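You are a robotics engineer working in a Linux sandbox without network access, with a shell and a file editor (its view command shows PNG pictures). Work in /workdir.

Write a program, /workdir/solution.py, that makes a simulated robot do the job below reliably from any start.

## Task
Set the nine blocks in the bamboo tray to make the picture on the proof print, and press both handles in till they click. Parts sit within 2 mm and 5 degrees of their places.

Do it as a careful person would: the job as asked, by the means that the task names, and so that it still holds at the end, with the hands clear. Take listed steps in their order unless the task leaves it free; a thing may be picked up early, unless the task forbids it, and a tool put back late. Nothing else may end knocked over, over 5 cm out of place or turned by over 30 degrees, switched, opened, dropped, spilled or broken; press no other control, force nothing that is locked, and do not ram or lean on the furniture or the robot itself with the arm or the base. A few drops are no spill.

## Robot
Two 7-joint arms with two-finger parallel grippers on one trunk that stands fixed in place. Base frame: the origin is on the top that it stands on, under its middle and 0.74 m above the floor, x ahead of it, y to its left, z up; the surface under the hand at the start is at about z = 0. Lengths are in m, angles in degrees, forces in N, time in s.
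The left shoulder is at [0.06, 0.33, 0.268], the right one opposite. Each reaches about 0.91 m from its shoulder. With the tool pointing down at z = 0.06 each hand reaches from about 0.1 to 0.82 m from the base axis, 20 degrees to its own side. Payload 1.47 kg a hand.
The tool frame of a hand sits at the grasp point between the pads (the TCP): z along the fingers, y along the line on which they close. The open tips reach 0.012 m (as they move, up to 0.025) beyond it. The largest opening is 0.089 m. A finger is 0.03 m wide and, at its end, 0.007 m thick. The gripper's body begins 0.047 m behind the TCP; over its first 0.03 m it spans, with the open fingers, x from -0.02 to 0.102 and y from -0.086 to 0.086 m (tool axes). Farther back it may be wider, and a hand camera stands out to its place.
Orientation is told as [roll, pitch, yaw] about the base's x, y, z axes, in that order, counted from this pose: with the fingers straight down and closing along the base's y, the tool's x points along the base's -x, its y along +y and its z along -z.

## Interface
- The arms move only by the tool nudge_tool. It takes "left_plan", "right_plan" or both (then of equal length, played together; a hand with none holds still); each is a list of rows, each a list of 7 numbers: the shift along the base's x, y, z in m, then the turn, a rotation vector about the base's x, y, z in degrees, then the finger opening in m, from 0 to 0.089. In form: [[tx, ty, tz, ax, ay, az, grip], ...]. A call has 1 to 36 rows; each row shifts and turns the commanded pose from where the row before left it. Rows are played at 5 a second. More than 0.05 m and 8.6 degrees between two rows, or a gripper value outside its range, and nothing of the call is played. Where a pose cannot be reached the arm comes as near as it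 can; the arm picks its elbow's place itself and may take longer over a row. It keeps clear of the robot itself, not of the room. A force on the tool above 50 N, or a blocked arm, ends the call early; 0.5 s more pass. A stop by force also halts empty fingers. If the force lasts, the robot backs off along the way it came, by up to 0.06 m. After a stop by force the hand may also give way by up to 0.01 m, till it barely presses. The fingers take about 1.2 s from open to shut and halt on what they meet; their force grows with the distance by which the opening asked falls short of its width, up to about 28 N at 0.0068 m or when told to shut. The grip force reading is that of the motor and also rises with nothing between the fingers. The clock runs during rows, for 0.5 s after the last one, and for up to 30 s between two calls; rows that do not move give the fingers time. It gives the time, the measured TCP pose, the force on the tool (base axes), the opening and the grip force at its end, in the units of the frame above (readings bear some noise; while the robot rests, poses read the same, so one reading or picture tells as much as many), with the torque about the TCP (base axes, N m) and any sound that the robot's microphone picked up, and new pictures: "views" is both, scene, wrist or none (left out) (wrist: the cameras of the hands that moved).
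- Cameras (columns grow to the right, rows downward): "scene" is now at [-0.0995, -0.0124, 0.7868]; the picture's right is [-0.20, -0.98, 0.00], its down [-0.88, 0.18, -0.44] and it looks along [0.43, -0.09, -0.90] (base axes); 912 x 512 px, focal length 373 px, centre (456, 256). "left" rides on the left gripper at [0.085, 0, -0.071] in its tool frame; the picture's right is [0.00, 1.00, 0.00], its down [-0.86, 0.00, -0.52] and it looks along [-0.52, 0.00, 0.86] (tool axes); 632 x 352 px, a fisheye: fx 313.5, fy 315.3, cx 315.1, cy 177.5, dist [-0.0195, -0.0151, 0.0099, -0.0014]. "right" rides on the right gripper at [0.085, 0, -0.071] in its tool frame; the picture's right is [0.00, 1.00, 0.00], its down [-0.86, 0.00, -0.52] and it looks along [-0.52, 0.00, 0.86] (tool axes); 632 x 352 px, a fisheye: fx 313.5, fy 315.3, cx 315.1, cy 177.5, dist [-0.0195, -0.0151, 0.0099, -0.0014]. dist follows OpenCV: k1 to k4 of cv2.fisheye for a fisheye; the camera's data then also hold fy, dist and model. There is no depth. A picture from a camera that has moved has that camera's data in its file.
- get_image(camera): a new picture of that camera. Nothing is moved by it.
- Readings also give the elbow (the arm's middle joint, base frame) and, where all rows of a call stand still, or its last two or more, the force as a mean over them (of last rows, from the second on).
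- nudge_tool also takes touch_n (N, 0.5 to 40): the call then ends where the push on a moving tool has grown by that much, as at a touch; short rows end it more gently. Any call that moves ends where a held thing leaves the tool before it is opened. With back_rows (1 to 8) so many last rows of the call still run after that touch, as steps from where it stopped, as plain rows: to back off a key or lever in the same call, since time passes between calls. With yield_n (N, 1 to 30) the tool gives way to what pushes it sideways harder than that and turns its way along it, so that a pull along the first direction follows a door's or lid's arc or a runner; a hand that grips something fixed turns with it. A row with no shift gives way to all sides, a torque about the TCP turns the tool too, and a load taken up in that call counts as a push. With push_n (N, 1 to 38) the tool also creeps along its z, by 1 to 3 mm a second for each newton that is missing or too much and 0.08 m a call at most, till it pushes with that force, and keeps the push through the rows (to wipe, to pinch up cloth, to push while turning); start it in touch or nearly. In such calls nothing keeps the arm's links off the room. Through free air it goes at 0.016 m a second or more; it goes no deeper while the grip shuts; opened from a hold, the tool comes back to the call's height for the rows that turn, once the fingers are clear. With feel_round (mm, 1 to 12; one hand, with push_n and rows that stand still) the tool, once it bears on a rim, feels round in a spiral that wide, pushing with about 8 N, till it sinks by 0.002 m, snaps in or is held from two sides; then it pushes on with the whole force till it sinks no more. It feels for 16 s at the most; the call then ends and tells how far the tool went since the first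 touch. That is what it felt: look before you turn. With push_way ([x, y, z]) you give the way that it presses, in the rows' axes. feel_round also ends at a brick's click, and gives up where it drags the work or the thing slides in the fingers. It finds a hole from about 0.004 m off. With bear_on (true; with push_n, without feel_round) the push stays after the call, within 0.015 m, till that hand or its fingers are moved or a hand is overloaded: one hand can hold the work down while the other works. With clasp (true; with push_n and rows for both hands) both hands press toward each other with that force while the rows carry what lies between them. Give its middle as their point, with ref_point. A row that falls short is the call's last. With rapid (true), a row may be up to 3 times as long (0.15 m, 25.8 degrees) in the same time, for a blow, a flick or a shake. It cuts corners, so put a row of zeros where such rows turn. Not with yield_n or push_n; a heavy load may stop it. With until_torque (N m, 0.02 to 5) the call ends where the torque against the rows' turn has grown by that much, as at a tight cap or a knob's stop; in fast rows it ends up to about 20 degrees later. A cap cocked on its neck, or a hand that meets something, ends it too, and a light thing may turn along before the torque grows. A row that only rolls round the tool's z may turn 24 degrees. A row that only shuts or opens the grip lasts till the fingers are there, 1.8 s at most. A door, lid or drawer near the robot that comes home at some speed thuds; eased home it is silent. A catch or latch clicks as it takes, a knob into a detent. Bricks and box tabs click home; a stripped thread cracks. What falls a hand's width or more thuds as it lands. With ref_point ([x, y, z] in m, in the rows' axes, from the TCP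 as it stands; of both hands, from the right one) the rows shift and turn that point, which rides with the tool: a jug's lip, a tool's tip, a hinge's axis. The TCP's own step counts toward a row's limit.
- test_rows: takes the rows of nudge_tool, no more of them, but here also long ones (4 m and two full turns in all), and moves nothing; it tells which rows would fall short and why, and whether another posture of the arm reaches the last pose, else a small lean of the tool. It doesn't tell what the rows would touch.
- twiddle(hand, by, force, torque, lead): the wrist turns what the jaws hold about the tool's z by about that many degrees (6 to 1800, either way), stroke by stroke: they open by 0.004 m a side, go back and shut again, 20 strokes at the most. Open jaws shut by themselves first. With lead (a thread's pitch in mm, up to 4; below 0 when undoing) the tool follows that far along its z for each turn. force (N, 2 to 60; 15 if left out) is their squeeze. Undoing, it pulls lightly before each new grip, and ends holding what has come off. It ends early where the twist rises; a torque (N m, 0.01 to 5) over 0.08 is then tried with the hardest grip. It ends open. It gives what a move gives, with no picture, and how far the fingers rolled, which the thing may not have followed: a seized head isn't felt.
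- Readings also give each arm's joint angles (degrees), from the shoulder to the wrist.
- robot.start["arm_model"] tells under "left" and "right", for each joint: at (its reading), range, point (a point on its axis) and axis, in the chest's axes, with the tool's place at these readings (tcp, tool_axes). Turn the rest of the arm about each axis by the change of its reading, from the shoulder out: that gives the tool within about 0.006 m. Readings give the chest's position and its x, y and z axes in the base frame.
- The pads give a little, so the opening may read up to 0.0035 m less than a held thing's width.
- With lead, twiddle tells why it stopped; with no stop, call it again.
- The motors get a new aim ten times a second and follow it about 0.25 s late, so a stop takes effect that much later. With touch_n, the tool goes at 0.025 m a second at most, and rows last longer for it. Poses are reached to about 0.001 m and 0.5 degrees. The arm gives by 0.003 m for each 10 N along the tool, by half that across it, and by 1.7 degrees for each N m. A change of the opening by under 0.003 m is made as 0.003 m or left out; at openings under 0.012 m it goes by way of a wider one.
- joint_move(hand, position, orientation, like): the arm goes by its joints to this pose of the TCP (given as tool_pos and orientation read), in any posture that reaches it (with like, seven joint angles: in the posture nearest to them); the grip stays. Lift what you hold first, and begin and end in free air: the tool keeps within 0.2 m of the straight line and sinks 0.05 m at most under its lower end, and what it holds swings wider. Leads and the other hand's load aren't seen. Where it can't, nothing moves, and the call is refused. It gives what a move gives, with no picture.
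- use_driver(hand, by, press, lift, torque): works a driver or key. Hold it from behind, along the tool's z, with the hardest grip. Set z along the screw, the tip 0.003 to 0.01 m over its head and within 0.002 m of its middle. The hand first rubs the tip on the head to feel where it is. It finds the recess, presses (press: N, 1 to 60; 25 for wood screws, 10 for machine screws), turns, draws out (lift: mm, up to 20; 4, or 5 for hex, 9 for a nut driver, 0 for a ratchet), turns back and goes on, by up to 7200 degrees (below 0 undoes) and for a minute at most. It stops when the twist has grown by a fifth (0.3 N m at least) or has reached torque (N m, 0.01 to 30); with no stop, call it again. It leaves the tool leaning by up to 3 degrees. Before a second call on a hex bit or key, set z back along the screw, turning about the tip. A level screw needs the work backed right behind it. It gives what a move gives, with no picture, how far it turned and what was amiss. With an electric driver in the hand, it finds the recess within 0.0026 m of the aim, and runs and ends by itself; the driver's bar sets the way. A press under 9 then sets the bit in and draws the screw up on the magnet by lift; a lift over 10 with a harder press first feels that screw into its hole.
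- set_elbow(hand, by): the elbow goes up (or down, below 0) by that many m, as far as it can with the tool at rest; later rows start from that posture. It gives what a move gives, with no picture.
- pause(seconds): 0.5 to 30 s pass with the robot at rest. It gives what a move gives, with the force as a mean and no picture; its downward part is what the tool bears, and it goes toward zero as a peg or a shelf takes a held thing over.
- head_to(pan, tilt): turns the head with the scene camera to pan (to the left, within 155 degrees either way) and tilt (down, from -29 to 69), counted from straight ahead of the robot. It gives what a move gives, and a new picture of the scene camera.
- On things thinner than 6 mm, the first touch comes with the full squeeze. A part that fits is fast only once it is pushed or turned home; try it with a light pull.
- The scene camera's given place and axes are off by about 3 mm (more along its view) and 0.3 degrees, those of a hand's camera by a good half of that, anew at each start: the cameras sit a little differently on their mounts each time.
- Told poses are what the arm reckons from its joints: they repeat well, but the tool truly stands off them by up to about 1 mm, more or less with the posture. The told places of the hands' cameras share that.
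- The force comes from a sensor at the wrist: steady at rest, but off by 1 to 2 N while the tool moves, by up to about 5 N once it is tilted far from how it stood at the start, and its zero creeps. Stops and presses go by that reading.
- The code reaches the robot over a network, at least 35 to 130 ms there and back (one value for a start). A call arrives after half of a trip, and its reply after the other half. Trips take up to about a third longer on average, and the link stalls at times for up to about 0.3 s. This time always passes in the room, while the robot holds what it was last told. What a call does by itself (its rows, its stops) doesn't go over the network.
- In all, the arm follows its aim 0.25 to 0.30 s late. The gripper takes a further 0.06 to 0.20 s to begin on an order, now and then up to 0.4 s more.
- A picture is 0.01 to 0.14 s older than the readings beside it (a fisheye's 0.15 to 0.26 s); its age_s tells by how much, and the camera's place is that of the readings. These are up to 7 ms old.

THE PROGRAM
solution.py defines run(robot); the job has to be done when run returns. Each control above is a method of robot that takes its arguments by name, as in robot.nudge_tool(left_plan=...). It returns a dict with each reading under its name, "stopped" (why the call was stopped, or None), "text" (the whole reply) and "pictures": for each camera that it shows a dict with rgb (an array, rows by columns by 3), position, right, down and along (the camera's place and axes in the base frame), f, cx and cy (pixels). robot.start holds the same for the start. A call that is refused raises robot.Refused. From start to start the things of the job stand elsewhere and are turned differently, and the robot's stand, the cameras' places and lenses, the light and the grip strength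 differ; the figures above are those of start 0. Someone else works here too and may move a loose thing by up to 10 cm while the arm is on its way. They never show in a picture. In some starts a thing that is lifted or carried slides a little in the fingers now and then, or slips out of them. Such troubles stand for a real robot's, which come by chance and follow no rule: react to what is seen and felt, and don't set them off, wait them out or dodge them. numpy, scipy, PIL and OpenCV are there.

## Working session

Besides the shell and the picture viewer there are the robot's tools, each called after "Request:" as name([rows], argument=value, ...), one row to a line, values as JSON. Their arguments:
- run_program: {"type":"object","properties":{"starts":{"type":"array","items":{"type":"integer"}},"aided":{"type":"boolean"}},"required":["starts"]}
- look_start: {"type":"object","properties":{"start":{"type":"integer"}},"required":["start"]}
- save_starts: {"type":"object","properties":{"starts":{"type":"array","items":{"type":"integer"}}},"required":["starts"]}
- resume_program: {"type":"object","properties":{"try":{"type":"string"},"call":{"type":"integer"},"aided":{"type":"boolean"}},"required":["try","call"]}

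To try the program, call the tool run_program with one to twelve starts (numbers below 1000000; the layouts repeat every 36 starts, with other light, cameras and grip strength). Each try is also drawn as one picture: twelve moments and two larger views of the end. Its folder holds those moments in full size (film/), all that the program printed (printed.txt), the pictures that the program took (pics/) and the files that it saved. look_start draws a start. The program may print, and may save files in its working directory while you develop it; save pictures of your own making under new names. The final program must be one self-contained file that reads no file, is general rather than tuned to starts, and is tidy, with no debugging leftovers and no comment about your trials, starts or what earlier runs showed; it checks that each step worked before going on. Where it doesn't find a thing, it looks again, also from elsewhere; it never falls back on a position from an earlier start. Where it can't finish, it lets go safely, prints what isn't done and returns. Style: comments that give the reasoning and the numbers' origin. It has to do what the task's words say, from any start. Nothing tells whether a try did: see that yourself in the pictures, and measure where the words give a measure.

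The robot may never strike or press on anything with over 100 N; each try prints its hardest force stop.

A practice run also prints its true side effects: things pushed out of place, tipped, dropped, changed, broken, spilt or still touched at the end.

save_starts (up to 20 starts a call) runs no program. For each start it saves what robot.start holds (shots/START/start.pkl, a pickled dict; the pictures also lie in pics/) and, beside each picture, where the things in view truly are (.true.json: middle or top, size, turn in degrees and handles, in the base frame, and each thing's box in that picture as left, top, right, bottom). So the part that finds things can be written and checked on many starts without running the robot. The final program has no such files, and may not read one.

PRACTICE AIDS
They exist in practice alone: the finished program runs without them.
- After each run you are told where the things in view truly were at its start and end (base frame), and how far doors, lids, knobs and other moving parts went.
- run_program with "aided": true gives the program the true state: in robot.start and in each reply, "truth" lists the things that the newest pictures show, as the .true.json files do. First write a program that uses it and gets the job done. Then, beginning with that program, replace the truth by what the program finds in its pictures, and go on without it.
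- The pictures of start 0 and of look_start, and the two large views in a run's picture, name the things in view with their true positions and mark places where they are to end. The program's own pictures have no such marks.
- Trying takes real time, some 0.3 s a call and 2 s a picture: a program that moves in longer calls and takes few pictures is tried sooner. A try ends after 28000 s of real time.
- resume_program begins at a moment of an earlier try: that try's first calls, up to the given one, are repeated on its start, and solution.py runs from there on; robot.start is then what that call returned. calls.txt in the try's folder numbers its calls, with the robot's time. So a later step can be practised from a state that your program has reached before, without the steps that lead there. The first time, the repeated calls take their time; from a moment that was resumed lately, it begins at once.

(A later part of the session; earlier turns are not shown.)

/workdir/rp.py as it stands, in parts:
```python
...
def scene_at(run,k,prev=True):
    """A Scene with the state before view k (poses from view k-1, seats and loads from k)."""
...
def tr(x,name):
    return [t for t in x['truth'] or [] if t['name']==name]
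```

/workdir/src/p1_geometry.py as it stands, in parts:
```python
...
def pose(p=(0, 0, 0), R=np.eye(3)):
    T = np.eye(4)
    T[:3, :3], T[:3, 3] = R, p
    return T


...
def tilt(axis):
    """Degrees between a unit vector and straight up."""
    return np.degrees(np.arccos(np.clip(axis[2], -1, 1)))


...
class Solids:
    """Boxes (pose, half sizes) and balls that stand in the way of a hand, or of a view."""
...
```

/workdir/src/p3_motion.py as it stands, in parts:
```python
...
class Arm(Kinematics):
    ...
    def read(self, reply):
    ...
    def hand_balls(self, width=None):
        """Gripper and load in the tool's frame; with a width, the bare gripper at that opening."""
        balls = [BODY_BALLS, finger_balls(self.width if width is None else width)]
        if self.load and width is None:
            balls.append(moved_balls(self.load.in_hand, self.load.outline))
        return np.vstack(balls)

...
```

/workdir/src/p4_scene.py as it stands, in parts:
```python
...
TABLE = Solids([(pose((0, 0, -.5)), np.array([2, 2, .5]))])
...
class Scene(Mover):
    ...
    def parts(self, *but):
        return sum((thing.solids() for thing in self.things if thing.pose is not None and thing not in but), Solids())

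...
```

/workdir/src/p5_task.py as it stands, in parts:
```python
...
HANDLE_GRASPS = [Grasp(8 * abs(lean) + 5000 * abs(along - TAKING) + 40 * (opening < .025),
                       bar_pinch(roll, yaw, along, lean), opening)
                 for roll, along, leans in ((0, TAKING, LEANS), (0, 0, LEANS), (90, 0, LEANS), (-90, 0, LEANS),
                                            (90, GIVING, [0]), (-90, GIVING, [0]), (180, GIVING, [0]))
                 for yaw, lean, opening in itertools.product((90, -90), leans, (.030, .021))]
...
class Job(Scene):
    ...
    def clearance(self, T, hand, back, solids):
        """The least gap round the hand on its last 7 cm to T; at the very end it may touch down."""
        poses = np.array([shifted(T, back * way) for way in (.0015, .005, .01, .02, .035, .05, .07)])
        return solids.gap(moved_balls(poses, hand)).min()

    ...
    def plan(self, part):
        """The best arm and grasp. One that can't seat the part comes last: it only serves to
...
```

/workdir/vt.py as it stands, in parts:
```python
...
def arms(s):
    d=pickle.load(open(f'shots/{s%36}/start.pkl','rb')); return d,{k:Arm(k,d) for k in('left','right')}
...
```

Request:
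run_program(starts=[1,3,9,13,15,16,24,34], aided=true)

```text
start 1: the program ran to its end; ended at 769 s after 536 calls; force stops 0; side effects: none; picture: runs/019_start1/film.png
truly, at the start (base frame, m): bamboo tray middle [0.353, -0.112, 0.018], turned 178.0 degrees; blue picture block middle [0.31, -0.285, 0.017], turned -93.0 degrees; white picture block middle [0.266, 0.108, 0.017], turned 121.0 degrees; yellow picture block middle [0.454, 0.125, 0.012], turned 179.0 degrees; green picture block middle [0.036, -0.183, 0.006], turned 156.0 degrees; red picture block middle [0.451, 0.063, 0.013], turned -5.0 degrees; orange picture block middle [0.138, -0.189, 0.006], turned -125.0 degrees; teal picture block middle [0.509, -0.348, 0.006], turned -161.0 degrees; purple picture block middle [0.378, 0.053, 0.017], turned 152.0 degrees; pink picture block middle [0.097, 0.076, 0.006], turned -12.0 degrees; tray handle middle [0.31, -0.362, 0.035], turned -90.0 degrees; tray handle middle [0.202, -0.413, 0.018], turned 140.0 degrees; proof print middle [0.605, -0.118, 0.133], turned -87.0 degrees; picture work board middle [0.31, -0.1, 0.011], turned -90.0 degrees
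truly, at the end (base frame, m): bamboo tray middle [0.331, -0.112, 0.018], turned 179.0 degrees; blue picture block middle [0.273, -0.049, 0.029], turned -1.0 degrees; white picture block middle [0.333, -0.051, 0.028], turned -1.0 degrees; yellow picture block middle [0.393, -0.053, 0.027], turned -1.0 degrees; green picture block middle [0.271, -0.11, 0.029], turned -1.0 degrees; red picture block middle [0.33, -0.111, 0.028], turned -2.0 degrees; orange picture block middle [0.391, -0.113, 0.027], turned -2.0 degrees; teal picture block middle [0.27, -0.171, 0.029], turned -1.0 degrees; purple picture block middle [0.329, -0.171, 0.028], turned -1.0 degrees; pink picture block middle [0.39, -0.173, 0.027], turned -1.0 degrees; tray handle middle [0.439, -0.114, 0.039], turned -2.0 degrees; tray handle middle [0.223, -0.109, 0.041], turned 178.0 degrees
Done: the nine blocks make the picture, and both handles have clicked home.

start 3: the program ran to its end; ended at 649 s after 462 calls; force stops 0; side effects: none; picture: runs/019_start3/film.png
truly, at the start (base frame, m): bamboo tray middle [0.276, 0.011, 0.019], turned 19.0 degrees; blue picture block middle [0.052, -0.19, 0.006], turned 62.0 degrees; white picture block middle [0.287, 0.393, 0.006], turned 127.0 degrees; yellow picture block middle [0.426, 0.34, 0.017], turned 33.0 degrees; green picture block middle [0.493, -0.231, 0.006], turned 71.0 degrees; red picture block middle [0.501, 0.183, 0.006], turned 16.0 degrees; orange picture block middle [0.291, 0.301, 0.017], turned -122.0 degrees; teal picture block middle [0.242, -0.172, 0.017], turned 102.0 degrees; purple picture block middle [0.311, 0.224, 0.017], turned 32.0 degrees; pink picture block middle [0.126, 0.203, 0.006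], turned 108.0 degrees; tray handle middle [0.257, -0.377, 0.011], turned -75.0 degrees; tray handle middle [0.257, -0.241, 0.033], turned 104.0 degrees; picture work board middle [0.31, 0.0, 0.011], turned -90.0 degrees; proof print middle [0.621, -0.032, 0.133], turned -89.0 degrees; white printed t-shirt middle [0.236, 0.666, 0.024], its own corners (two of the hem, then the upper outer ends) [[0.229, 0.695, 0.001], [0.217, 0.673, 0.001], [0.259, 0.616, 0.001], [0.155, 0.682, 0.007]], the middle of its top edge [0.297, 0.666, 0.01], 23% lying open
truly, at the end (base frame, m): bamboo tray middle [0.285, 0.011, 0.019], turned 21.0 degrees; blue picture block middle [0.362, -0.025, 0.029], turned -160.0 degrees; white picture block middle [0.306, -0.045, 0.029], turned -159.0 degrees; yellow picture block middle [0.25, -0.067, 0.029], turned -159.0 degrees; green picture block middle [0.341, 0.032, 0.029], turned -159.0 degrees; red picture block middle [0.286, 0.01, 0.029], turned -159.0 degrees; orange picture block middle [0.228, -0.01, 0.029], turned -160.0 degrees; teal picture block middle [0.32, 0.088, 0.029], turned -159.0 degrees; purple picture block middle [0.264, 0.066, 0.029], turned -159.0 degrees; pink picture block middle [0.207, 0.045, 0.029], turned -159.0 degrees; tray handle middle [0.257, -0.377, 0.011], turned -75.0 degrees; tray handle middle [0.184, -0.027, 0.041], turned -160.0 degrees
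Not done: not in place: handle 2.

start 9: the program ran to its end; ended at 707 s after 499 calls; force stops 0; side effects: none; picture: runs/019_start9/film.png
truly, at the start (base frame, m): bamboo tray middle [0.309, -0.076, 0.018], turned -2.0 degrees; blue picture block middle [0.132, -0.12, 0.016], turned -34.0 degrees; white picture block middle [0.191, 0.285, 0.017], turned 80.0 degrees; yellow picture block middle [0.409, 0.088, 0.012], turned -106.0 degrees; green picture block middle [0.117, -0.231, 0.012], turned 103.0 degrees; red picture block middle [0.23, 0.131, 0.017], turned 104.0 degrees; orange picture block middle [0.46, 0.237, 0.006], turned -152.0 degrees; teal picture block middle [0.404, -0.257, 0.012], turned -7.0 degrees; purple picture block middle [0.023, 0.112, 0.006], turned -46.0 degrees; pink picture block middle [0.269, 0.293, 0.017], turned 109.0 degrees; tray handle middle [0.172, -0.363, 0.018], turned 171.0 degrees; tray handle middle [0.351, -0.387, 0.018], turned -152.0 degrees; proof print middle [0.559, -0.078, 0.133], turned -91.0 degrees; picture work board middle [0.26, -0.048, 0.011], turned -90.0 degrees
truly, at the end (base frame, m): bamboo tray middle [0.282, -0.075, 0.018], turned -1.0 degrees; blue picture block middle [0.224, -0.013, 0.029], turned -2.0 degrees; white picture block middle [0.283, -0.014, 0.028], turned -2.0 degrees; yellow picture block middle [0.344, -0.017, 0.027], turned -2.0 degrees; green picture block middle [0.222, -0.073, 0.029], turned -2.0 degrees; red picture block middle [0.281, -0.074, 0.028], turned -1.0 degrees; orange picture block middle [0.343, -0.076, 0.027], turned -1.0 degrees; teal picture block middle [0.221, -0.134, 0.029], turned -1.0 degrees; purple picture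 block middle [0.281, -0.134, 0.028], turned -1.0 degrees; pink picture block middle [0.34, -0.136, 0.027], turned -1.0 degrees; tray handle middle [0.16, -0.36, 0.018], turned 171.0 degrees; tray handle middle [0.174, -0.072, 0.041], turned 178.0 degrees
Not done: not in place: handle 2.

start 13: the program ran to its end; ended at 729 s after 505 calls; force stops 0; side effects: none; picture: runs/019_start13/film.png
truly, at the start (base frame, m): bamboo tray middle [0.315, 0.1, 0.019], turned -90.0 degrees; blue picture block middle [0.371, -0.062, 0.017], turned 173.0 degrees; white picture block middle [0.174, 0.393, 0.014], turned 10.0 degrees; yellow picture block middle [0.359, 0.464, 0.013], turned -72.0 degrees; green picture block middle [0.13, -0.134, 0.006], turned -177.0 degrees; red picture block middle [0.482, 0.409, 0.006], turned -124.0 degrees; orange picture block middle [0.113, 0.02, 0.006], turned -152.0 degrees; teal picture block middle [0.24, -0.104, 0.017], turned 82.0 degrees; purple picture block middle [0.457, 0.278, 0.012], turned -162.0 degrees; pink picture block middle [0.214, 0.323, 0.017], turned -4.0 degrees; tray handle middle [0.423, -0.178, 0.018], turned -3.0 degrees; tray handle middle [0.326, -0.251, 0.028], turned -77.0 degrees; proof print middle [0.612, 0.083, 0.133], turned -90.0 degrees; picture work board middle [0.31, 0.1, 0.011], turned -90.0 degrees; white printed t-shirt middle [0.236, 0.765, 0.024], its own corners (two of the hem, then the upper outer ends) [[0.229, 0.795, 0.001], [0.217, 0.773, 0.001], [0.26, 0.716, 0.001], [0.156, 0.781, 0.007]], the middle of its top edge [0.297, 0.766, 0.01], 23% lying open
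truly, at the end (base frame, m): bamboo tray middle [0.315, 0.1, 0.019], turned -90.0 degrees; blue picture block middle [0.376, 0.16, 0.029], turned -90.0 degrees; white picture block middle [0.375, 0.099, 0.029], turned -91.0 degrees; yellow picture block middle [0.375, 0.039, 0.029], turned -90.0 degrees; green picture block middle [0.315, 0.16, 0.029], turned -90.0 degrees; red picture block middle [0.315, 0.099, 0.029], turned -90.0 degrees; orange picture block middle [0.315, 0.04, 0.029], turned -90.0 degrees; teal picture block middle [0.255, 0.16, 0.029], turned -90.0 degrees; purple picture block middle [0.255, 0.1, 0.029], turned -90.0 degrees; pink picture block middle [0.255, 0.04, 0.029], turned -91.0 degrees; tray handle middle [0.315, -0.008, 0.041], turned -90.0 degrees; tray handle middle [0.326, -0.251, 0.028], turned -77.0 degrees
Not done: not in place: handle 1.

start 15: the program ran to its end; ended at 700 s after 493 calls; force stops 0; side effects: none; picture: runs/019_start15/film.png
truly, at the start (base frame, m): bamboo tray middle [0.277, -0.026, 0.019], turned -1.0 degrees; blue picture block middle [0.431, -0.261, 0.006], turned 55.0 degrees; white picture block middle [0.232, 0.279, 0.017], turned -99.0 degrees; yellow picture block middle [0.477, 0.214, 0.006], turned 166.0 degrees; green picture block middle [0.161, -0.239, 0.017], turned 139.0 degrees; red picture block middle [0.388, 0.274, 0.017], turned 147.0 degrees; orange picture block middle [0.187, 0.187, 0.017], turned 41.0 degrees; teal picture block middle [0.286, -0.203, 0.017], turned 97.0 degrees; purple picture block middle [0.313, 0.283, 0.017], turned 167.0 degrees; pink picture block middle [0.349, 0.152, 0.017], turned 148.0 degrees; tray handle middle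 [0.288, -0.323, 0.035], turned 9.0 degrees; tray handle middle [0.156, -0.17, 0.018], turned 179.0 degrees; proof print middle [0.602, 0.001, 0.133], turned -87.0 degrees; picture work board middle [0.281, -0.042, 0.011], turned -95.0 degrees; white printed t-shirt middle [0.236, 0.666, 0.024], its own corners (two of the hem, then the upper outer ends) [[0.229, 0.695, 0.001], [0.217, 0.673, 0.001], [0.259, 0.616, 0.001], [0.155, 0.682, 0.007]], the middle of its top edge [0.297, 0.666, 0.01], 23% lying open
truly, at the end (base frame, m): bamboo tray middle [0.277, -0.026, 0.019], turned -1.0 degrees; blue picture block middle [0.219, 0.036, 0.029], turned -1.0 degrees; white picture block middle [0.279, 0.034, 0.029], turned -1.0 degrees; yellow picture block middle [0.338, 0.033, 0.029], turned -1.0 degrees; green picture block middle [0.218, -0.025, 0.029], turned -1.0 degrees; red picture block middle [0.277, -0.026, 0.029], turned -1.0 degrees; orange picture block middle [0.337, -0.027, 0.029], turned -1.0 degrees; teal picture block middle [0.215, -0.085, 0.029], turned -1.0 degrees; purple picture block middle [0.276, -0.086, 0.029], turned -1.0 degrees; pink picture block middle [0.336, -0.088, 0.029], turned -1.0 degrees; tray handle middle [0.169, -0.024, 0.041], turned -1.0 degrees; tray handle middle [0.385, -0.028, 0.041], turned -1.0 degrees
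Done: the nine blocks make the picture, and both handles have clicked home.

start 16: the program ran to its end; ended at 672 s after 491 calls; force stops 0; side effects: none; picture: runs/019_start16/film.png
truly, at the start (base frame, m): bamboo tray middle [0.34, -0.042, 0.019], turned -17.0 degrees; blue picture block middle [0.376, -0.445, 0.006], turned -131.0 degrees; white picture block middle [0.313, 0.232, 0.017], turned 4.0 degrees; yellow picture block middle [0.393, 0.285, 0.017], turned 84.0 degrees; green picture block middle [0.463, -0.319, 0.012], turned -41.0 degrees; red picture block middle [0.243, 0.133, 0.017], turned 171.0 degrees; orange picture block middle [0.458, 0.147, 0.011], turned 3.0 degrees; teal picture block middle [0.166, -0.239, 0.013], turned 30.0 degrees; purple picture block middle [0.449, 0.216, 0.013], turned -10.0 degrees; pink picture block middle [0.096, 0.135, 0.006], turned -160.0 degrees; tray handle middle [0.232, -0.274, 0.018], turned -61.0 degrees; tray handle middle [0.229, -0.432, 0.013], turned -90.0 degrees; proof print middle [0.616, -0.002, 0.133], turned -88.0 degrees; picture work board middle [0.31, -0.05, 0.011], turned -90.0 degrees; white printed t-shirt middle [0.236, 0.615, 0.024], its own corners (two of the hem, then the upper outer ends) [[0.229, 0.645, 0.001], [0.217, 0.623, 0.001], [0.26, 0.566, 0.001], [0.156, 0.631, 0.007]], the middle of its top edge [0.297, 0.616, 0.01], 23% lying open
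truly, at the end (base frame, m): bamboo tray middle [0.332, -0.043, 0.019], turned -18.0 degrees; blue picture block middle [0.295, 0.033, 0.029], turned -18.0 degrees; white picture block middle [0.352, 0.014, 0.029], turned -19.0 degrees; yellow picture block middle [0.409, -0.005, 0.029], turned -18.0 degrees; green picture block middle [0.276, -0.024, 0.029], turned -18.0 degrees; red picture block middle [0.332, -0.042, 0.029], turned -18.0 degrees; orange picture block middle [0.389, -0.061, 0.029], turned -18.0 degrees; teal picture block middle [0.256, -0.081, 0.029], turned -18.0 degrees; purple picture block middle [0.313, -0.1, 0.029], turned -18.0 degrees; pink picture block middle [0.371, -0.119, 0.029], turned -18.0 degrees; tray handle middle [0.232, -0.274, 0.018], turned -62.0 degrees; tray handle middle [0.23, -0.009, 0.041], turned 162.0 degrees
Not done: not in place: handle 2.

start 24: the program ran to its end; ended at 831 s after 594 calls; force stops 0; side effects: pressed on wallx- with the arm or base; picture: runs/019_start24/film.png
truly, at the start (base frame, m): bamboo tray middle [0.343, -0.001, 0.019], turned 167.0 degrees; white picture block middle [0.234, 0.17, 0.017], turned 120.0 degrees; yellow picture block middle [0.295, 0.353, 0.016], turned 38.0 degrees; green picture block middle [0.344, -0.163, 0.017], turned 91.0 degrees; red picture block middle [0.417, 0.252, 0.017], turned -173.0 degrees; orange picture block middle [0.581, 0.27, 0.006], turned 169.0 degrees; teal picture block middle [0.284, -0.374, 0.012], turned -141.0 degrees; purple picture block middle [0.46, 0.17, 0.006], turned 1.0 degrees; pink picture block middle [0.216, 0.259, 0.017], turned 14.0 degrees; tray handle middle [0.476, -0.217, 0.013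], turned 0.0 degrees; proof print middle [0.62, 0.031, 0.133], turned -87.0 degrees; picture work board middle [0.31, 0.0, 0.011], turned -90.0 degrees; white printed t-shirt middle [0.236, 0.665, 0.024], its own corners (two of the hem, then the upper outer ends) [[0.229, 0.695, 0.001], [0.217, 0.673, 0.001], [0.26, 0.616, 0.001], [0.156, 0.681, 0.007]], the middle of its top edge [0.297, 0.666, 0.01], 23% lying open
truly, at the end (base frame, m): bamboo tray middle [0.331, -0.001, 0.019], turned 167.0 degrees; blue picture block middle [0.287, 0.072, 0.029], turned -13.0 degrees; white picture block middle [0.345, 0.057, 0.029], turned -13.0 degrees; yellow picture block middle [0.403, 0.043, 0.029], turned -13.0 degrees; green picture block middle [0.273, 0.014, 0.029], turned -14.0 degrees; red picture block middle [0.33, -0.001, 0.029], turned -13.0 degrees; orange picture block middle [0.39, -0.014, 0.029], turned -13.0 degrees; teal picture block middle [0.259, -0.045, 0.029], turned -13.0 degrees; purple picture block middle [0.317, -0.059, 0.029], turned -13.0 degrees; pink picture block middle [0.376, -0.072, 0.029], turned -13.0 degrees; tray handle middle [0.436, -0.026, 0.041], turned -13.0 degrees; tray handle middle [0.226, 0.025, 0.041], turned -14.0 degrees
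Done: the nine blocks make the picture, and both handles have clicked home.

start 34: the program ran to its end; ended at 960 s after 660 calls; force stops 1, the hardest at 50 N; side effects: none; picture: runs/019_start34/film.png
truly, at the start (base frame, m): bamboo tray middle [0.267, -0.133, 0.018], turned -9.0 degrees; blue picture block middle [0.458, -0.22, 0.012], turned -21.0 degrees; white picture block middle [0.245, 0.253, 0.013], turned -78.0 degrees; yellow picture block middle [0.208, 0.048, 0.017], turned -162.0 degrees; green picture block middle [0.343, -0.301, 0.017], turned 52.0 degrees; red picture block middle [0.366, 0.029, 0.017], turned -52.0 degrees; orange picture block middle [0.471, 0.191, 0.012], turned -43.0 degrees; teal picture block middle [0.426, -0.324, 0.017], turned 101.0 degrees; purple picture block middle [0.081, 0.094, 0.006], turned -111.0 degrees; pink picture block middle [0.278, 0.055, 0.017], turned -96.0 degrees; tray handle middle [0.429, -0.411, 0.018], turned -48.0 degrees; tray handle middle [0.292, -0.513, 0.007], turned -130.0 degrees; proof print middle [0.621, -0.117, 0.133], turned -89.0 degrees; picture work board middle [0.313, -0.115, 0.011], turned -92.0 degrees
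truly, at the end (base frame, m): bamboo tray middle [0.291, -0.135, 0.018], turned -9.0 degrees; blue picture block middle [0.241, -0.066, 0.027], turned -9.0 degrees; white picture block middle [0.3, -0.072, 0.03], turned -7.0 degrees; yellow picture block middle [0.359, -0.086, 0.029], turned -9.0 degrees; green picture block middle [0.231, -0.125, 0.027], turned -9.0 degrees; red picture block middle [0.291, -0.135, 0.028], turned -9.0 degrees; orange picture block middle [0.349, -0.144, 0.029], turned -9.0 degrees; teal picture block middle [0.222, -0.184, 0.027], turned -9.0 degrees; purple picture block middle [0.281, -0.194, 0.028], turned -9.0 degrees; pink picture block middle [0.34, -0.203, 0.029], turned -9.0 degrees; tray handle middle [0.397, -0.152, 0.041], turned 171.0 degrees; tray handle middle [0.184, -0.118, 0.039], turned 171.0 degrees; white printed t-shirt middle [0.236, 0.565, 0.024], its own corners (two of the hem, then the upper outer ends) [[0.229, 0.595, 0.001], [0.217, 0.573, 0.001], [0.26, 0.516, 0.001], [0.156, 0.581, 0.007]], the middle of its top edge [0.297, 0.566, 0.01], 23% lying open
Done: the nine blocks make the picture, and both handles have clicked home.
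```

```bash
cd /workdir && for s in 1 3 9 13 15 16 24 34; do echo "--- $s"; grep -E "END|CALL|REFUSED" runs/019_start$s/log.txt | cut -c1-330; done
```

```text
--- 1
 105.4   CALL 51 joint_move [] stopped (right hand): the held thing left the tool; the commanded pose is now the measured one [0.2706, 0.36, 0.3999] [0.4926, -0.3208, 0.1103]
 402.3   CALL 282 nudge_tool [] stopped in row 5 (right hand): the held thing left the tool; the commanded pose is now the measured one [0.2706, 0.36, 0.3999] [0.2639, 0.1086, 0.1022]
 677.5   CALL 477 nudge_tool ['heard: snap'] stopped in row 10 (left hand): the force on the tool changed by as much as was asked; the commanded pose now l [0.2233, -0.1081, 0.0875] [0.2902, -0.061, 0.1225]
 754.7   CALL 527 nudge_tool ['heard: snap'] stopped in row 12 (right hand): the force on the tool changed by as much as was asked; the commanded pose now  [0.3359, -0.0389, 0.1227] [0.44, -0.1149, 0.0859]
 768.7 END views 84 real 1005 {'block slipped out of fingers': 2, 'no clear way for left arm': 1}
--- 3
 177.5   CALL 100 joint_move ['heard: thud'] stopped (right hand): the held thing left the tool; the commanded pose is now the measured one [0.2701, 0.3598, 0.4002] [0.0606, -0.1376, 0.1384]
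 590.3   CALL 424 nudge_tool ['heard: snap'] stopped in row 11 (right hand): the force on the tool changed by as much as was asked; the commanded pose now  [0.2712, 0.062, 0.1279] [0.1736, -0.0241, 0.0868]
 649.0 END views 77 real 885 {'block slipped out of fingers': 1, 'left arm came out in another p': 1, 'there is no room to take handl': 24, 'not in place: handle': 1}
--- 9
 648.4   CALL 459 nudge_tool ['heard: snap'] stopped in row 11 (left hand): the force on the tool changed by as much as was asked; the commanded pose now l [0.1741, -0.0704, 0.0877] [0.241, -0.0243, 0.1232]
 706.4 END views 79 real 961 {'there is no room to take handl': 24, 'left arm came out in another p': 1, 'not in place: handle': 1}
--- 13
 358.2   CALL 243 nudge_tool [] stopped in row 5 (left hand): the held thing left the tool; the commanded pose is now the measured one [0.216, 0.3237, 0.114] [0.2699, -0.36, 0.4001]
 626.5   REFUSED 437 joint_move it found no way there; nothing moved {'position': array([ 0.266, -0.078,  0.123]), 'orientation': array([-44.495,  16.941, 164.05 ]), 'like': array([ 27.867, -35.924,  39.066, 172.933, 133.78 ,  16.829, -50.   ])} from [-50.1, -44.6, 97.2, 130.8, 55.2, 57.6, 12.8] [46.1, -35.4, 20.3, 168.6, 76.6, 
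 656.3   CALL 458 nudge_tool ['heard: snap'] stopped in row 11 (left hand): the force on the tool changed by as much as was asked; the commanded pose now l [0.3163, -0.0086, 0.0882] [0.2657, -0.0779, 0.1225]
 666.7   REFUSED 462 joint_move it found no way there; nothing moved {'position': array([ 0.547, -0.268,  0.437]), 'orientation': array([-65.764, -26.11 , 111.621]), 'like': array([ 13.328, -30.116,  -9.711, 136.886,  70.277,  25.315,  34.   ])} from [-42.4, -42.4, 89.7, 132.6, 51.1, 60.0, 15.5] [20.6, -11.3, -11.7, 147.1, 145.4
 728.7 END views 83 real 969 {'block slipped out of fingers': 1, 'joint_move was refused: it fou': 2, 'there is no room to take handl': 24, 'not in place: handle': 1}
--- 15
 137.3   REFUSED 75 joint_move it found no way there; nothing moved {'position': array([ 0.173, -0.223,  0.109]), 'orientation': array([   0.37 ,  -12.112, -131.363]), 'like': array([-17.261, -94.153,  63.046, 168.677,  53.655, 105.528, -58.   ])} from [-17.8, -48.7, 4.7, 126.7, 3.5, 101.7, 121.1] [-12.8, -78.5, 65.0, 152.2, 53.
 589.0   CALL 420 nudge_tool ['heard: snap'] stopped in row 13 (right hand): the force on the tool changed by as much as was asked; the commanded pose now  [0.2358, 0.025, 0.1268] [0.1704, -0.0233, 0.0878]
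 686.1   CALL 484 nudge_tool ['heard: snap'] stopped in row 12 (left hand): the force on the tool changed by as much as was asked; the commanded pose now l [0.3854, -0.0288, 0.0877] [0.4553, -0.0819, 0.1228]
 699.9 END views 73 real 937 {'joint_move was refused: it fou': 1}
--- 16
 136.8   CALL 79 nudge_tool [] stopped in row 1 (right hand): the held thing left the tool; the commanded pose is now the measured one [0.27, 0.3602, 0.4002] [0.4711, -0.3205, 0.0574]
 563.8   REFUSED 420 joint_move it found no way there; nothing moved {'position': array([ 0.212, -0.042,  0.181]), 'orientation': array([-44.9,  -0. ,  25. ]), 'like': array([   6.321,  -73.751,   72.565,  163.269,  107.225,   49.985, -150.   ])} from [1.5, -58.2, 35.9, 145.0, 51.4, 72.6, -145.2] [45.7, -19.3, -24.6, 159.3, 49.2
 629.7   CALL 465 nudge_tool ['heard: snap'] stopped in row 12 (left hand): the force on the tool changed by as much as was asked; the commanded pose now l [0.2295, -0.0102, 0.0876] [0.2567, -0.0906, 0.1234]
 671.6 END views 80 real 889 {'block slipped out of fingers': 1, 'joint_move was refused: it fou': 1, 'left arm came out in another p': 1, 'there is no room to take handl': 24, 'not in place: handle': 1}
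--- 24
 642.6   REFUSED 473 joint_move it found no way there; nothing moved {'position': array([ 0.213, -0.042,  0.181]), 'orientation': array([-45. ,   0.1,  24.9]), 'like': array([   9.624,  -62.864,   70.339,  162.434,  105.883,   39.914, -154.   ])} from [9.7, -54.6, 31.0, 144.9, 48.9, 68.9, -98.5] [0.3, -18.0, 19.9, 157.6, 59.6, 6
 702.9   CALL 514 nudge_tool ['heard: snap'] stopped in row 9 (left hand): the force on the tool changed by as much as was asked; the commanded pose now li [0.2268, 0.0237, 0.088] [0.2846, -0.0794, 0.1348]
 732.2   REFUSED 535 joint_move it found no way there; nothing moved {'position': array([ 0.214, -0.042,  0.182]), 'orientation': array([-45.1,   0.2,  24.7]), 'like': array([   8.521,  -64.73 ,   70.581,  162.531,  106.345,   42.158, -154.   ])} from [2.8, -54.6, 33.9, 144.9, 51.3, 69.6, -102.5] [-55.2, 68.9, 96.6, 135.8, 144.0
 759.4   CALL 547 joint_move [] stopped (right hand): the arm was blocked (upper arm on something outside); the commanded pose is now the meas [0.2337, -0.0873, 0.1318] [0.1959, -0.2846, 0.4177]
 810.5   CALL 581 nudge_tool ['heard: snap'] stopped in row 13 (left hand): the force on the tool changed by as much as was asked; the commanded pose now l [0.4372, -0.0262, 0.0878] [0.495, -0.1301, 0.1355]
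 816.1   REFUSED 585 joint_move it found no way there; nothing moved {'position': array([ 0.27, -0.36,  0.4 ]), 'orientation': array([  -0.,   -0., -135.]), 'like': array([-76.478, -62.857,  26.084, 124.101,  25.35 , 113.956, -98.   ])} from [-73.1, -50.5, 102.4, 110.7, 54.1, 68.1, -95.2] [-97.7, -46.8, 66.7, 118.9, 34.1, 103.7,
 831.4 END views 85 real 1097 {'tray is not where it was': 1, 'joint_move was refused: it fou': 3, 'right arm came out in another ': 1, 'right arm stopped on its way: ': 1}
--- 34
 322.7   CALL 213 nudge_tool [] stopped in row 1 (right hand): the force on the tool passed its limit at 50 N (the readings are from after the [0.2703, 0.3602, 0.4004] [0.2664, -0.1283, 0.0628]
 411.7   CALL 271 joint_move [] stopped (left hand): the held thing left the tool; the commanded pose is now the measured one [0.3378, -0.1352, 0.1123] [0.2698, -0.3601, 0.4005]
 429.9   CALL 280 nudge_tool ['left hand out of reach, approached as far as the arm can: row 5 (row 5: joint 4 at its end (1 is at the shoulder); short by 0.011 m and 2.0 degrees)'] None [0.0931, 0.11, 0.0712] [0.2699, -0.3599, 0.4004]
 432.4   CALL 283 nudge_tool ['left hand out of reach, approached as far as the arm can: row 1 (row 1: joint 4 at its end (1 is at the shoulder); short by 0.019 m and 4.0 degrees)'] None [0.0934, 0.1101, 0.0712] [0.2699, -0.3599, 0.4005]
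 789.5   REFUSED 549 joint_move it found no way there; nothing moved {'position': array([ 0.199, -0.084,  0.133]), 'orientation': array([  3.066,  -8.06 , 105.9  ]), 'like': array([-34.376, -52.174,  89.468, 119.663,  52.543,  80.726, -42.   ])} from [-29.1, -46.7, 89.3, 127.7, 68.4, 65.7, -30.8] [18.3, -50.4, -12.4, 126.3, -10.
 829.7   CALL 575 nudge_tool ['heard: snap'] stopped in row 11 (left hand): the force on the tool changed by as much as was asked; the commanded pose now l [0.1832, -0.1191, 0.0859] [0.2511, -0.0788, 0.1266]
 949.2   CALL 653 nudge_tool ['heard: snap'] stopped in row 14 (left hand): the force on the tool changed by as much as was asked; the commanded pose now l [0.3981, -0.1535, 0.088] [0.4357, -0.2237, 0.1303]
 960.0 END views 99 real 1211 {'block slipped out of fingers': 2, 'a finger landed on something b': 1, 'block does not go in': 1, 'joint_move was refused: it fou': 1}
```

```bash
cd /workdir && awk '/== DRAW/{f=1} f' runs/019_start13/log.txt | cut -c1-220 | head -90
```

```text
 553.3 == DRAW (0.3155 0.1000 0.0255 y-90.0 t0.2)
 553.3   tray (0.3155 0.1000 0.0255 y-90.0 t0.2)
 553.3 == PICK handle 2
 567.3 view 63 call 400 right eye [ 0.466 -0.088  0.18 ] 0.3s
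 570.3 view 64 call 403 right eye [ 0.466 -0.088  0.14 ] 0.3s
 570.3   close_on right handle 2 (0.4218 -0.1781 0.0177 y166.1 t90.0) err -1.2 -0.1 -0.3 yaw -10.9 tilt 90 cost 20 yaw 135 lean 90 at [ 0.021 -0.015  0.016] open 0.030
 578.0   HANDOVER from right
 591.2 view 65 call 415 left eye [0.3   0.057 0.229] 0.2s
 591.2   in hand change [-1.6 -0.9  1.1 -0.  -0.4 -0. ] err 1.2 0.9 -1.7 yaw -0.2 tilt 45 tray (0.3157 0.1012 0.0256 y-89.9 t0.1)
 591.2   close_on left handle 2 (0.2612 -0.0991 0.1063 y-65.2 t45.1) err 1.2 0.9 -1.7 yaw -0.2 tilt 45 cost 0 yaw 0 lean 0 at [-0.     0.018  0.033] open 0.030
 603.1   handed; width 0.0139 F [-0.3 -0.1 -0.9]
 608.5 view 66 call 426 left eye [ 0.417 -0.006  0.21 ] 0.3s
 615.9   touch z 0.0808 off [ 0.2 -0.1  0.5 -0.  -0.1  0.2] F [-0.6 -0.3 -0.5] True
 626.5   REFUSED 437 joint_move it found no way there; nothing moved {'position': array([ 0.266, -0.078,  0.123]), 'orientation': array([-44.495,  16.941, 164.05 ]), 'like': array([ 27.867, -35.924,  39.066, 172.933, 133
 626.5   TROUBLE joint_move was refused: it found no way there; nothing moved
 634.2 view 67 call 440 right eye [ 0.315 -0.144  0.195] 0.1s
 635.6 view 68 call 442 left eye [ 0.416 -0.009  0.151] 0.3s
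 635.6   in hand change [-0.2 -1.7  1.1 -0.   0.4  0. ] err 0.5 2.0 -2.6 yaw 0.3 tilt 0 tray (0.3160 0.1009 0.0258 y-90.0 t0.4)
 635.6   in hand change [-0.   0.6 -0.5 -0.   0.3  0.4] err 0.5 1.5 -2.1 yaw -0.1 tilt 0 tray (0.3160 0.1009 0.0258 y-90.0 t0.4)
 635.6   OFF [ 0.45  2.44  0.91 -0.09  0.61  0.12] height 0.0
 641.6   touch z 0.0789 off [-0.2  0.5 -2.6  0.1  0.1  0.4] F [-1.   0.1 -0.8] True
 643.7 view 69 call 450 right eye [ 0.315 -0.144  0.195] 0.2s
 645.1 view 70 call 452 left eye [ 0.418 -0.005  0.148] 0.3s
 645.1   drops in True
 648.5   PRESS (0.3157 -0.0072 0.0401 y-90.0 t0.4) err 0.7 0.8 -1.9 yaw 0.0 tilt 0
 656.3   CALL 458 nudge_tool ['heard: snap'] stopped in row 11 (left hand): the force on the tool changed by as much as was asked; the commanded pose now l [0.3163, -0.0086, 0.0882] [0.2657, -0.0779, 0.1225]
 656.3   SEAT handle 2 err 0.7 0.8 -1.9 yaw 0.0 tilt 0
 657.3 == PICK handle 1
 657.3   TROUBLE there is no room to take the handle 1
 657.3 == PICK handle 1
 657.3   TROUBLE there is no room to take the handle 1
 657.3 == PICK handle 1
 657.3   TROUBLE there is no room to take the handle 1
 657.3 == PICK handle 1
 657.3   TROUBLE there is no room to take the handle 1
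 657.3 == PICK handle 1
 657.3   TROUBLE there is no room to take the handle 1
 657.3 == PICK handle 1
 657.3   TROUBLE there is no room to take the handle 1
 657.3 == PICK handle 1
 657.3   TROUBLE there is no room to take the handle 1
 657.3 == PICK handle 1
 657.3   TROUBLE there is no room to take the handle 1
 657.3 == INSPECT
 666.7   REFUSED 462 joint_move it found no way there; nothing moved {'position': array([ 0.547, -0.268,  0.437]), 'orientation': array([-65.764, -26.11 , 111.621]), 'like': array([ 13.328, -30.116,  -9.711, 136.886,  70
 666.7   TROUBLE joint_move was refused: it found no way there; nothing moved
 678.3 view 71 call 467 left eye [0.405 0.07  0.274] 0.4s
 681.7 view 72 call 470 left eye [0.445 0.069 0.27 ] 0.4s
 681.7 == INSPECT
 685.6 view 73 call 473 left eye [0.38  0.018 0.273] 0.4s
 689.2 view 74 call 476 left eye [0.401 0.067 0.272] 0.2s
 692.2 view 75 call 479 left eye [0.464 0.138 0.272] 0.3s
 692.2 == DRAW (0.3163 0.1009 0.0257 y-90.0 t0.5)
 692.2   tray (0.3163 0.1009 0.0257 y-90.0 t0.5)
 692.2 == PICK handle 1
 692.2   TROUBLE there is no room to take the handle 1
 692.2 == PICK handle 1
 692.2   TROUBLE there is no room to take the handle 1
 692.2 == PICK handle 1
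 692.2   TROUBLE there is no room to take the handle 1
 692.2 == PICK handle 1
 692.2   TROUBLE there is no room to take the handle 1
 692.2 == PICK handle 1
 692.2   TROUBLE there is no room to take the handle 1
 692.2 == PICK handle 1
 692.2   TROUBLE there is no room to take the handle 1
 692.2 == PICK handle 1
 692.2   TROUBLE there is no room to take the handle 1
 692.2 == PICK handle 1
 692.2   TROUBLE there is no room to take the handle 1
 692.2 == INSPECT
 698.6 view 76 call 482 left eye [0.371 0.006 0.274] 0.3s
 702.6 view 77 call 485 left eye [0.422 0.077 0.271] 0.2s
 702.6 == INSPECT
 706.3 view 78 call 488 left eye [0.376 0.01  0.274] 0.3s
 709.9 view 79 call 491 left eye [0.387 0.063 0.271] 0.2s
 712.8 view 80 call 494 left eye [0.361 0.061 0.271] 0.2s
 715.9 view 81 call 497 left eye [0.32  0.072 0.271] 0.3s
 715.9 == DRAW (0.3162 0.1007 0.0265 y-90.0 t0.1)
 715.9   tray (0.3162 0.1007 0.0265 y-90.0 t0.1)
 715.9 == PICK handle 1
 715.9   TROUBLE there is no room to take the handle 1
 715.9 == PICK handle 1
 715.9   TROUBLE there is no room to take the handle 1
 715.9 == PICK handle 1
 715.9   TROUBLE there is no room to take the handle 1
 715.9 == PICK handle 1
 715.9   TROUBLE there is no room to take the handle 1
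 715.9 == PICK handle 1
 715.9   TROUBLE there is no room to take the handle 1
```

```bash
cd /workdir && export OMP_NUM_THREADS=1 && cat >> rp.py <<'E'
exec(compile(open('/workdir/src/p5_task.py').read(),'p5','exec'))
def job_at(run,k,prev=False):
    """A Job with the state after view k; arms at their start postures unless given."""
    s,v,x,N=scene_at(run,k,prev); d,A=arms(int(run.split('start')[1]))
    J=Job.__new__(Job); vars(J).update(vars(s)); J.arms=J.left,J.right=A['left'],A['right']
    J.walls,J.setbacks,J.chance=Solids(),[],np.random.default_rng(0); J.views={a:v for a in J.arms}
    return J,v,x,N
def ps(T): return '(%.4f %.4f %.4f y%.1f t%.1f)' % (*T[:3, 3], np.degrees(np.arctan2(T[1, 0], T[0, 0])), tilt(T[:3, 2]))
E
cat > tmp/t14.py <<'E'
import sys; sys.path.insert(0,'/workdir')
from rp import *
for run,k in (('019_start13',70),('019_start3',66),('019_start9',68),('019_start16',69)):
    J,v,x,N=job_at(run,k)
    for h in J.handles:
        if h.seat is None and h.in_hand is None:
            print(run,h.name,ps(h.pose),h.pose[:3,:3].round(2).tolist(),[ (t['centre'],t['yaw'],t['tilt']) for t in tr(x,'tray handle')])
            p=J.plan(h); print(p.cost,p.arm and p.arm.side)
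            for g in HANDLE_GRASPS:
                T=h.pose@g.at
                if tilt(-T[:3,2])<15 and g.opening>.025: print('  ',g.cost,'tilt %.0f'%tilt(-T[:3,2]),'near %.4f'%J.clearance(T,J.right.hand_balls(g.opening),-T[:3,2],TABLE+J.parts(h)))
E
python3 tmp/t14.py; for s in 3 9 13 16; do grep -E "handle|UNSEAT" runs/019_start$s/log.txt | grep -E "view|UNSEAT" | cut -c1-400; echo; done
```

```text
019_start13 handle 1 (0.4271 -0.1871 0.0068 y81.3 t90.0) [[0.0, -0.29, 0.96], [0.0, -0.96, -0.29], [1.0, 0.0, 0.0]] [([0.315, -0.008, 0.042], -90.0, 0), ([0.326, -0.251, 0.028], -77.0, 9)]
inf None
   95.0 tilt 0 near -0.0049
   191.0 tilt 12 near -0.0053
   191.0 tilt 12 near -0.0053
   95.0 tilt 0 near -0.0049
   191.0 tilt 12 near -0.0053
   191.0 tilt 12 near -0.0053
   20.0 tilt 0 near -0.0049
   20.0 tilt 0 near -0.0048
019_start13 handle 2 (0.3164 -0.0068 0.0404 y-90.2 t0.1) [[-0.0, 1.0, -0.0], [-1.0, -0.0, 0.0], [0.0, 0.0, 1.0]] [([0.315, -0.008, 0.042], -90.0, 0), ([0.326, -0.251, 0.028], -77.0, 9)]
230.0 left
   0.0 tilt 0 near 0.0171
   96.0 tilt 12 near 0.0172
   96.0 tilt 12 near 0.0181
   0.0 tilt 0 near 0.0170
   96.0 tilt 12 near 0.0171
   96.0 tilt 12 near 0.0180
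   95.0 tilt 0 near 0.0171
   191.0 tilt 12 near 0.0171
   191.0 tilt 12 near 0.0172
   95.0 tilt 0 near 0.0171
   191.0 tilt 12 near 0.0172
   191.0 tilt 12 near 0.0171
019_start3 handle 1 (0.2585 -0.2409 0.0328 y103.7 t0.0) [[-0.24, -0.97, -0.0], [0.97, -0.24, 0.0], [-0.0, -0.0, 1.0]] [([0.257, -0.377, 0.011], -75.0, 102), ([0.257, -0.241, 0.033], 104.0, 0)]
230.0 right
   0.0 tilt 0 near 0.0215
   96.0 tilt 12 near 0.0216
   96.0 tilt 12 near 0.0216
   0.0 tilt 0 near 0.0216
   96.0 tilt 12 near 0.0217
   96.0 tilt 12 near 0.0257
   95.0 tilt 0 near 0.0215
   191.0 tilt 12 near 0.0218
   191.0 tilt 12 near 0.0216
   95.0 tilt 0 near 0.0215
   191.0 tilt 12 near 0.0216
   191.0 tilt 12 near 0.0218
019_start3 handle 2 (0.2599 -0.3744 0.0134 y-75.3 t108.0) [[0.08, -0.97, 0.25], [-0.3, -0.26, -0.92], [0.95, -0.0, -0.31]] [([0.257, -0.377, 0.011], -75.0, 102), ([0.257, -0.241, 0.033], 104.0, 0)]
inf None
019_start9 handle 2 (0.1615 -0.3601 0.0179 y21.9 t90.0) [[0.0, -0.29, -0.96], [0.0, -0.96, 0.29], [-1.0, -0.0, -0.0]] [([0.16, -0.36, 0.018], 172.0, 90), ([0.173, -0.071, 0.049], 179.0, 1)]
inf None
   95.0 tilt 0 near 0.0043
   191.0 tilt 12 near 0.0044
   191.0 tilt 12 near 0.0044
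   95.0 tilt 0 near 0.0043
   191.0 tilt 12 near 0.0044
   191.0 tilt 12 near 0.0044
   20.0 tilt 0 near 0.0043
   20.0 tilt 0 near 0.0043
019_start16 handle 2 (0.2311 -0.2723 0.0180 y4.1 t90.0) [[0.0, -0.9, 0.43], [0.0, -0.43, -0.9], [1.0, 0.0, -0.0]] [([0.232, -0.274, 0.018], -62.0, 90), ([0.228, -0.01, 0.108], 163.0, 0)]
inf None
   95.0 tilt 0 near -0.0036
   191.0 tilt 12 near 0.0000
   191.0 tilt 12 near -0.0047
   95.0 tilt 0 near -0.0036
   191.0 tilt 12 near -0.0047
   191.0 tilt 12 near 0.0000
   20.0 tilt 0 near -0.0044
   20.0 tilt 0 near 0.0044
  43.1 view 4 call 14 right eye [ 0.266 -0.211  0.321] 7.3s found board(0.3106 -0.2897 0.0210 y-90.1 t0.0) found handle 1(0.2582 -0.2403 0.0328 y103.9 t0.0)err 1.2 0.7 -0.2 yaw -0.1 tilt 0 found handle 2(0.2567 -0.3753 0.0114 y-75.1 t102.0)err -0.3 1.7 0.4 yaw -0.1 tilt 102
 649.0 END views 77 real 885 {'block slipped out of fingers': 1, 'left arm came out in another p': 1, 'there is no room to take handl': 24, 'not in place: handle': 1}

   0.0 view 1 call 0 right eye [ 0.302 -0.051  0.351] 8.7s found tray(0.3093 -0.0748 0.0258 y-1.6 t0.3) found handle 1(0.3540 -0.3964 0.0069 y69.1 t90.0)
  46.1 view 4 call 14 right eye [ 0.386 -0.238  0.325] 5.6s found board(0.2598 -0.3369 0.0210 y-89.6 t0.0) found green(0.1184 -0.2305 0.0127 y103.3 t14.4)err 1.4 0.5 0.7 yaw 0.3 tilt 15 found teal(0.4031 -0.2568 0.0129 y-6.6 t15.4)err -0.9 0.2 0.9 yaw 0.4 tilt 15 MOVED 15 handle 1(0.3507 -0.3865 0.0175 y-173.3 t87.0)err -0.3 0.5 -0.5 yaw -21.3 tilt 90 found handle 2(0.1735 -0.3618 0.0179 y87.3 t90
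 100.4 view 12 call 45 right eye [ 0.351 -0.248  0.153] 2.2s LOST handle 1
 120.6 view 13 call 55 right eye [ 0.162 -0.134  0.184] 2.2s found handle 1(0.3511 -0.3865 0.0179 y-117.2 t90.0)err 0.1 0.5 -0.1 yaw 34.8 tilt 90
 567.5 view 63 call 406 right eye [ 0.406 -0.307  0.183] 2.5s MOVED 15 handle 1(0.3365 -0.3866 0.0178 y148.3 t90.0)err -1.5 0.4 -0.2 yaw -58.7 tilt 90 MOVED 12 handle 2(0.1611 -0.3596 0.0177 y73.0 t90.0)err 1.1 0.4 -0.3 yaw 81.0 tilt 90
 706.4 END views 79 real 961 {'there is no room to take handl': 24, 'left arm came out in another p': 1, 'not in place: handle': 1}

   0.0 view 1 call 0 right eye [0.377 0.043 0.327] 6.9s found print(0.5856 0.0825 0.1257 y-89.7 t60.0) found handle 1(0.4245 -0.1857 0.0070 y63.4 t90.0)
  50.0 view 4 call 17 right eye [ 0.27  -0.21   0.325] 6.5s found board(0.3097 -0.1899 0.0210 y-89.9 t0.0) found handle 2(0.4221 -0.1781 0.0177 y75.8 t90.0)err -0.9 -0.1 -0.3 yaw 78.8 tilt 90
 728.7 END views 83 real 969 {'block slipped out of fingers': 1, 'joint_move was refused: it fou': 2, 'there is no room to take handl': 24, 'not in place: handle': 1}

  31.7 view 3 call 12 right eye [ 0.265 -0.213  0.328] 7.0s found board(0.3103 -0.3400 0.0210 y-90.0 t0.0) found blue(0.3752 -0.4433 0.0066 y-130.7 t1.5)err -0.8 1.7 0.6 yaw 0.3 tilt 0 found green(0.4618 -0.3189 0.0116 y-41.2 t10.1)err -1.2 0.1 -0.4 yaw -0.2 tilt 11 found handle 1(0.2286 -0.4319 0.0127 y89.2 t84.0)err -0.4 0.1 -0.3 yaw -0.8 tilt 84 found handle 2(0.2321 -0.2736 0.0179 y-104.6 t90.
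 671.6 END views 80 real 889 {'block slipped out of fingers': 1, 'joint_move was refused: it fou': 1, 'left arm came out in another p': 1, 'there is no room to take handl': 24, 'not in place: handle': 1}
```

```bash
cd /workdir && awk '$1>285 && $1<470' runs/019_start34/log.txt | cut -c1-250; sed -n 205,218p runs/019_start34/calls.txt | cut -c1-250
```

```text
 287.9 view 32 call 185 right eye [ 0.295 -0.028  0.138] 0.2s
 287.9   close_on right red (0.3656 0.0276 0.0182 y-52.6 t2.3) err -0.4 -1.4 1.2 yaw -0.6 tilt 0 cost 0 yaw 180 lean 0 at [0.    0.    0.022] open 0.060
 303.4 view 33 call 195 right eye [ 0.254 -0.22   0.184] 0.2s
 303.4   in hand change [-0.2 -0.   3.1 -0.1  2.   0.3] err -0.0 0.1 -0.5 yaw 0.2 tilt 2 tray (0.2675 -0.1321 0.0251 y-8.9 t0.9)
 310.6   touch z 0.0568 off [-0.3 -0.4  0.1 -0.2  0.1  0.2] F [ 0.4 -0.1 -0.4] True
 311.7 view 34 call 202 right eye [ 0.249 -0.222  0.124] 0.2s
 311.7   in hand change [ 0.5 -0.2 -0.7 -0.   0.4  0.2] err 0.6 0.3 -0.1 yaw -0.9 tilt 1 tray (0.2674 -0.1323 0.0251 y-8.9 t0.8)
 311.7   OFF [ 2.61 -0.18 -0.17  0.5  -0.06  0.02] height 0.0
 317.2   touch z 0.0558 off [ 0.2  0.  -0.8  0.1  0.2 -0.1] F [ 0.  -0.2 -0.3] True
 318.3 view 35 call 209 right eye [ 0.252 -0.223  0.123] 0.2s
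 318.3   in hand change [-2.2  0.3  5.1 -0.  -1.4  0.1] err 0.7 3.2 -2.7 yaw -0.1 tilt 1 tray (0.2675 -0.1323 0.0253 y-8.9 t0.8)
 318.3   OFF [ 0.6   2.93  0.34 -1.45  0.03  0.25] height 0.0
 322.7   CALL 213 nudge_tool [] stopped in row 1 (right hand): the force on the tool passed its limit at 50 N (the readings are from after the [0.2703, 0.3602, 0.4004] [0.2664, -0.1283, 0.0628]
 322.7   TROUBLE the block in row 2, column 2 slipped out of the fingers
 327.2 view 36 call 217 right eye [ 0.248 -0.243  0.298] 0.6s found red(0.2728 -0.1319 0.0330 y-9.7 t3.1)err 0.8 -1.9 3.0 yaw 0.3 tilt 6
 327.2 == PICK pink
 335.8 view 37 call 223 right eye [0.194 0.064 0.178] 0.2s
 339.6 view 38 call 226 right eye [0.191 0.063 0.14 ] 0.2s
 339.6   close_on right pink (0.2779 0.0549 0.0173 y-95.6 t0.6) err -0.1 -0.1 0.3 yaw 0.4 tilt 0 cost 0 yaw 180 lean 0 at [0.    0.    0.022] open 0.060
 357.0 view 39 call 236 right eye [ 0.307 -0.288  0.185] 0.2s
 357.0   in hand change [ 0.3  0.3 -0.4 -0.   0.6  0. ] err -0.3 0.0 0.1 yaw -0.5 tilt 1 tray (0.2712 -0.1333 0.0255 y-8.6 t0.9)
 363.9   touch z 0.0554 off [-0.5 -0.1  1.3 -0.2  0.   0. ] F [ 0.1  0.  -0.4] True
 365.1 view 40 call 243 right eye [ 0.304 -0.288  0.125] 0.3s
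 365.1   in hand change [ 0.6 -0.1 -0.2 -0.  -0.   0.1] err -0.5 -1.1 0.6 yaw 0.4 tilt 1 tray (0.2711 -0.1335 0.0253 y-8.6 t0.8)
 365.1   OFF [ 2.54 -1.19 -0.05  0.17  0.03  0.01] height 0.0
 371.6   touch z 0.0513 off [ 0.2 -0.  -4.1  0.3  0.2 -0.1] F [0.  0.  0.1] True
 375.6 view 41 call 252 right eye [ 0.307 -0.29   0.15 ] 0.2s
 375.6   SEAT pink err 0.3 0.5 -0.9 yaw 0.4 tilt 1
 377.3 == PICK orange
 392.4 view 42 call 260 left eye [0.443 0.254 0.193] 0.2s
 395.5 view 43 call 263 left eye [0.434 0.247 0.144] 0.1s
 395.5   close_on left orange (0.4716 0.1911 0.0120 y-42.5 t10.9) err 0.6 0.1 0.0 yaw 0.5 tilt 12 cost 0 yaw 90 lean 0 at [0.    0.    0.022] open 0.060
 411.7   CALL 271 joint_move [] stopped (left hand): the held thing left the tool; the commanded pose is now the measured one [0.3378, -0.1352, 0.1123] [0.2698, -0.3601, 0.4005]
 411.7   TROUBLE the block in row 2, column 3 slipped out of the fingers
 414.8 view 44 call 274 left eye [ 0.227 -0.145  0.297] 1.7s found orange(0.3435 -0.1424 0.0322 y31.9 t1.8)err 0.5 -0.4 -0.8 yaw -0.1 tilt 1
 414.8 == PICK purple
 426.6 view 45 call 279 left eye [0.149 0.184 0.174] 0.2s
 429.9   CALL 280 nudge_tool ['left hand out of reach, approached as far as the arm can: row 5 (row 5: joint 4 at its end (1 is at the shoulder); short by 0.011 m and 2.0 degrees)'] None [0.0931, 0.11, 0.0712] [0.2699, -0.3599, 0.4004]
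 431.0 view 46 call 282 left eye [0.133 0.199 0.122] 0.3s
 431.0   close_on left purple (0.0832 0.0941 0.0068 y-111.1 t1.2) err 2.2 0.1 0.8 yaw -0.1 tilt 0 cost 136 yaw 90 lean 12 at [-0.013  0.     0.024] open 0.060
 432.4   CALL 283 nudge_tool ['left hand out of reach, approached as far as the arm can: row 1 (row 1: joint 4 at its end (1 is at the shoulder); short by 0.019 m and 4.0 degrees)'] None [0.0934, 0.1101, 0.0712] [0.2699, -0.3599, 0.4005]
 435.9   TROUBLE a finger landed on something beside the block in row 3, column 2
 437.3 == PICK white
 447.8 view 47 call 291 left eye [0.328 0.313 0.18 ] 0.2s
 451.1 view 48 call 294 left eye [0.322 0.299 0.132] 0.4s LOST white
 456.4 view 49 call 298 left eye [0.337 0.318 0.297] 0.9s found white(0.3250 0.2857 0.0098 y-89.7 t9.2)err 0.0 -1.3 3.8 yaw -0.7 tilt 0
 465.0 view 50 call 303 left eye [0.269 0.282 0.191] 0.1s
 468.1 view 51 call 306 left eye [0.253 0.287 0.139] 0.1s
 468.1   close_on left white (0.3253 0.2867 0.0076 y-88.9 t3.7) err 0.3 -0.3 1.6 yaw 0.1 tilt 0 cost 0 yaw 180 lean 0 at [0.    0.    0.022] open 0.060
205 314.7 s nudge_tool
206 315.6 s nudge_tool
207 317.2 s nudge_tool
208 318.3 s pause
209 318.5 s get_image
210 319.6 s nudge_tool
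211 320.5 s nudge_tool
212 321.3 s nudge_tool
213 322.7 s nudge_tool
214 324.1 s nudge_tool
215 326.1 s joint_move
216 327.2 s pause
217 327.3 s get_image
218 330.6 s joint_move
```

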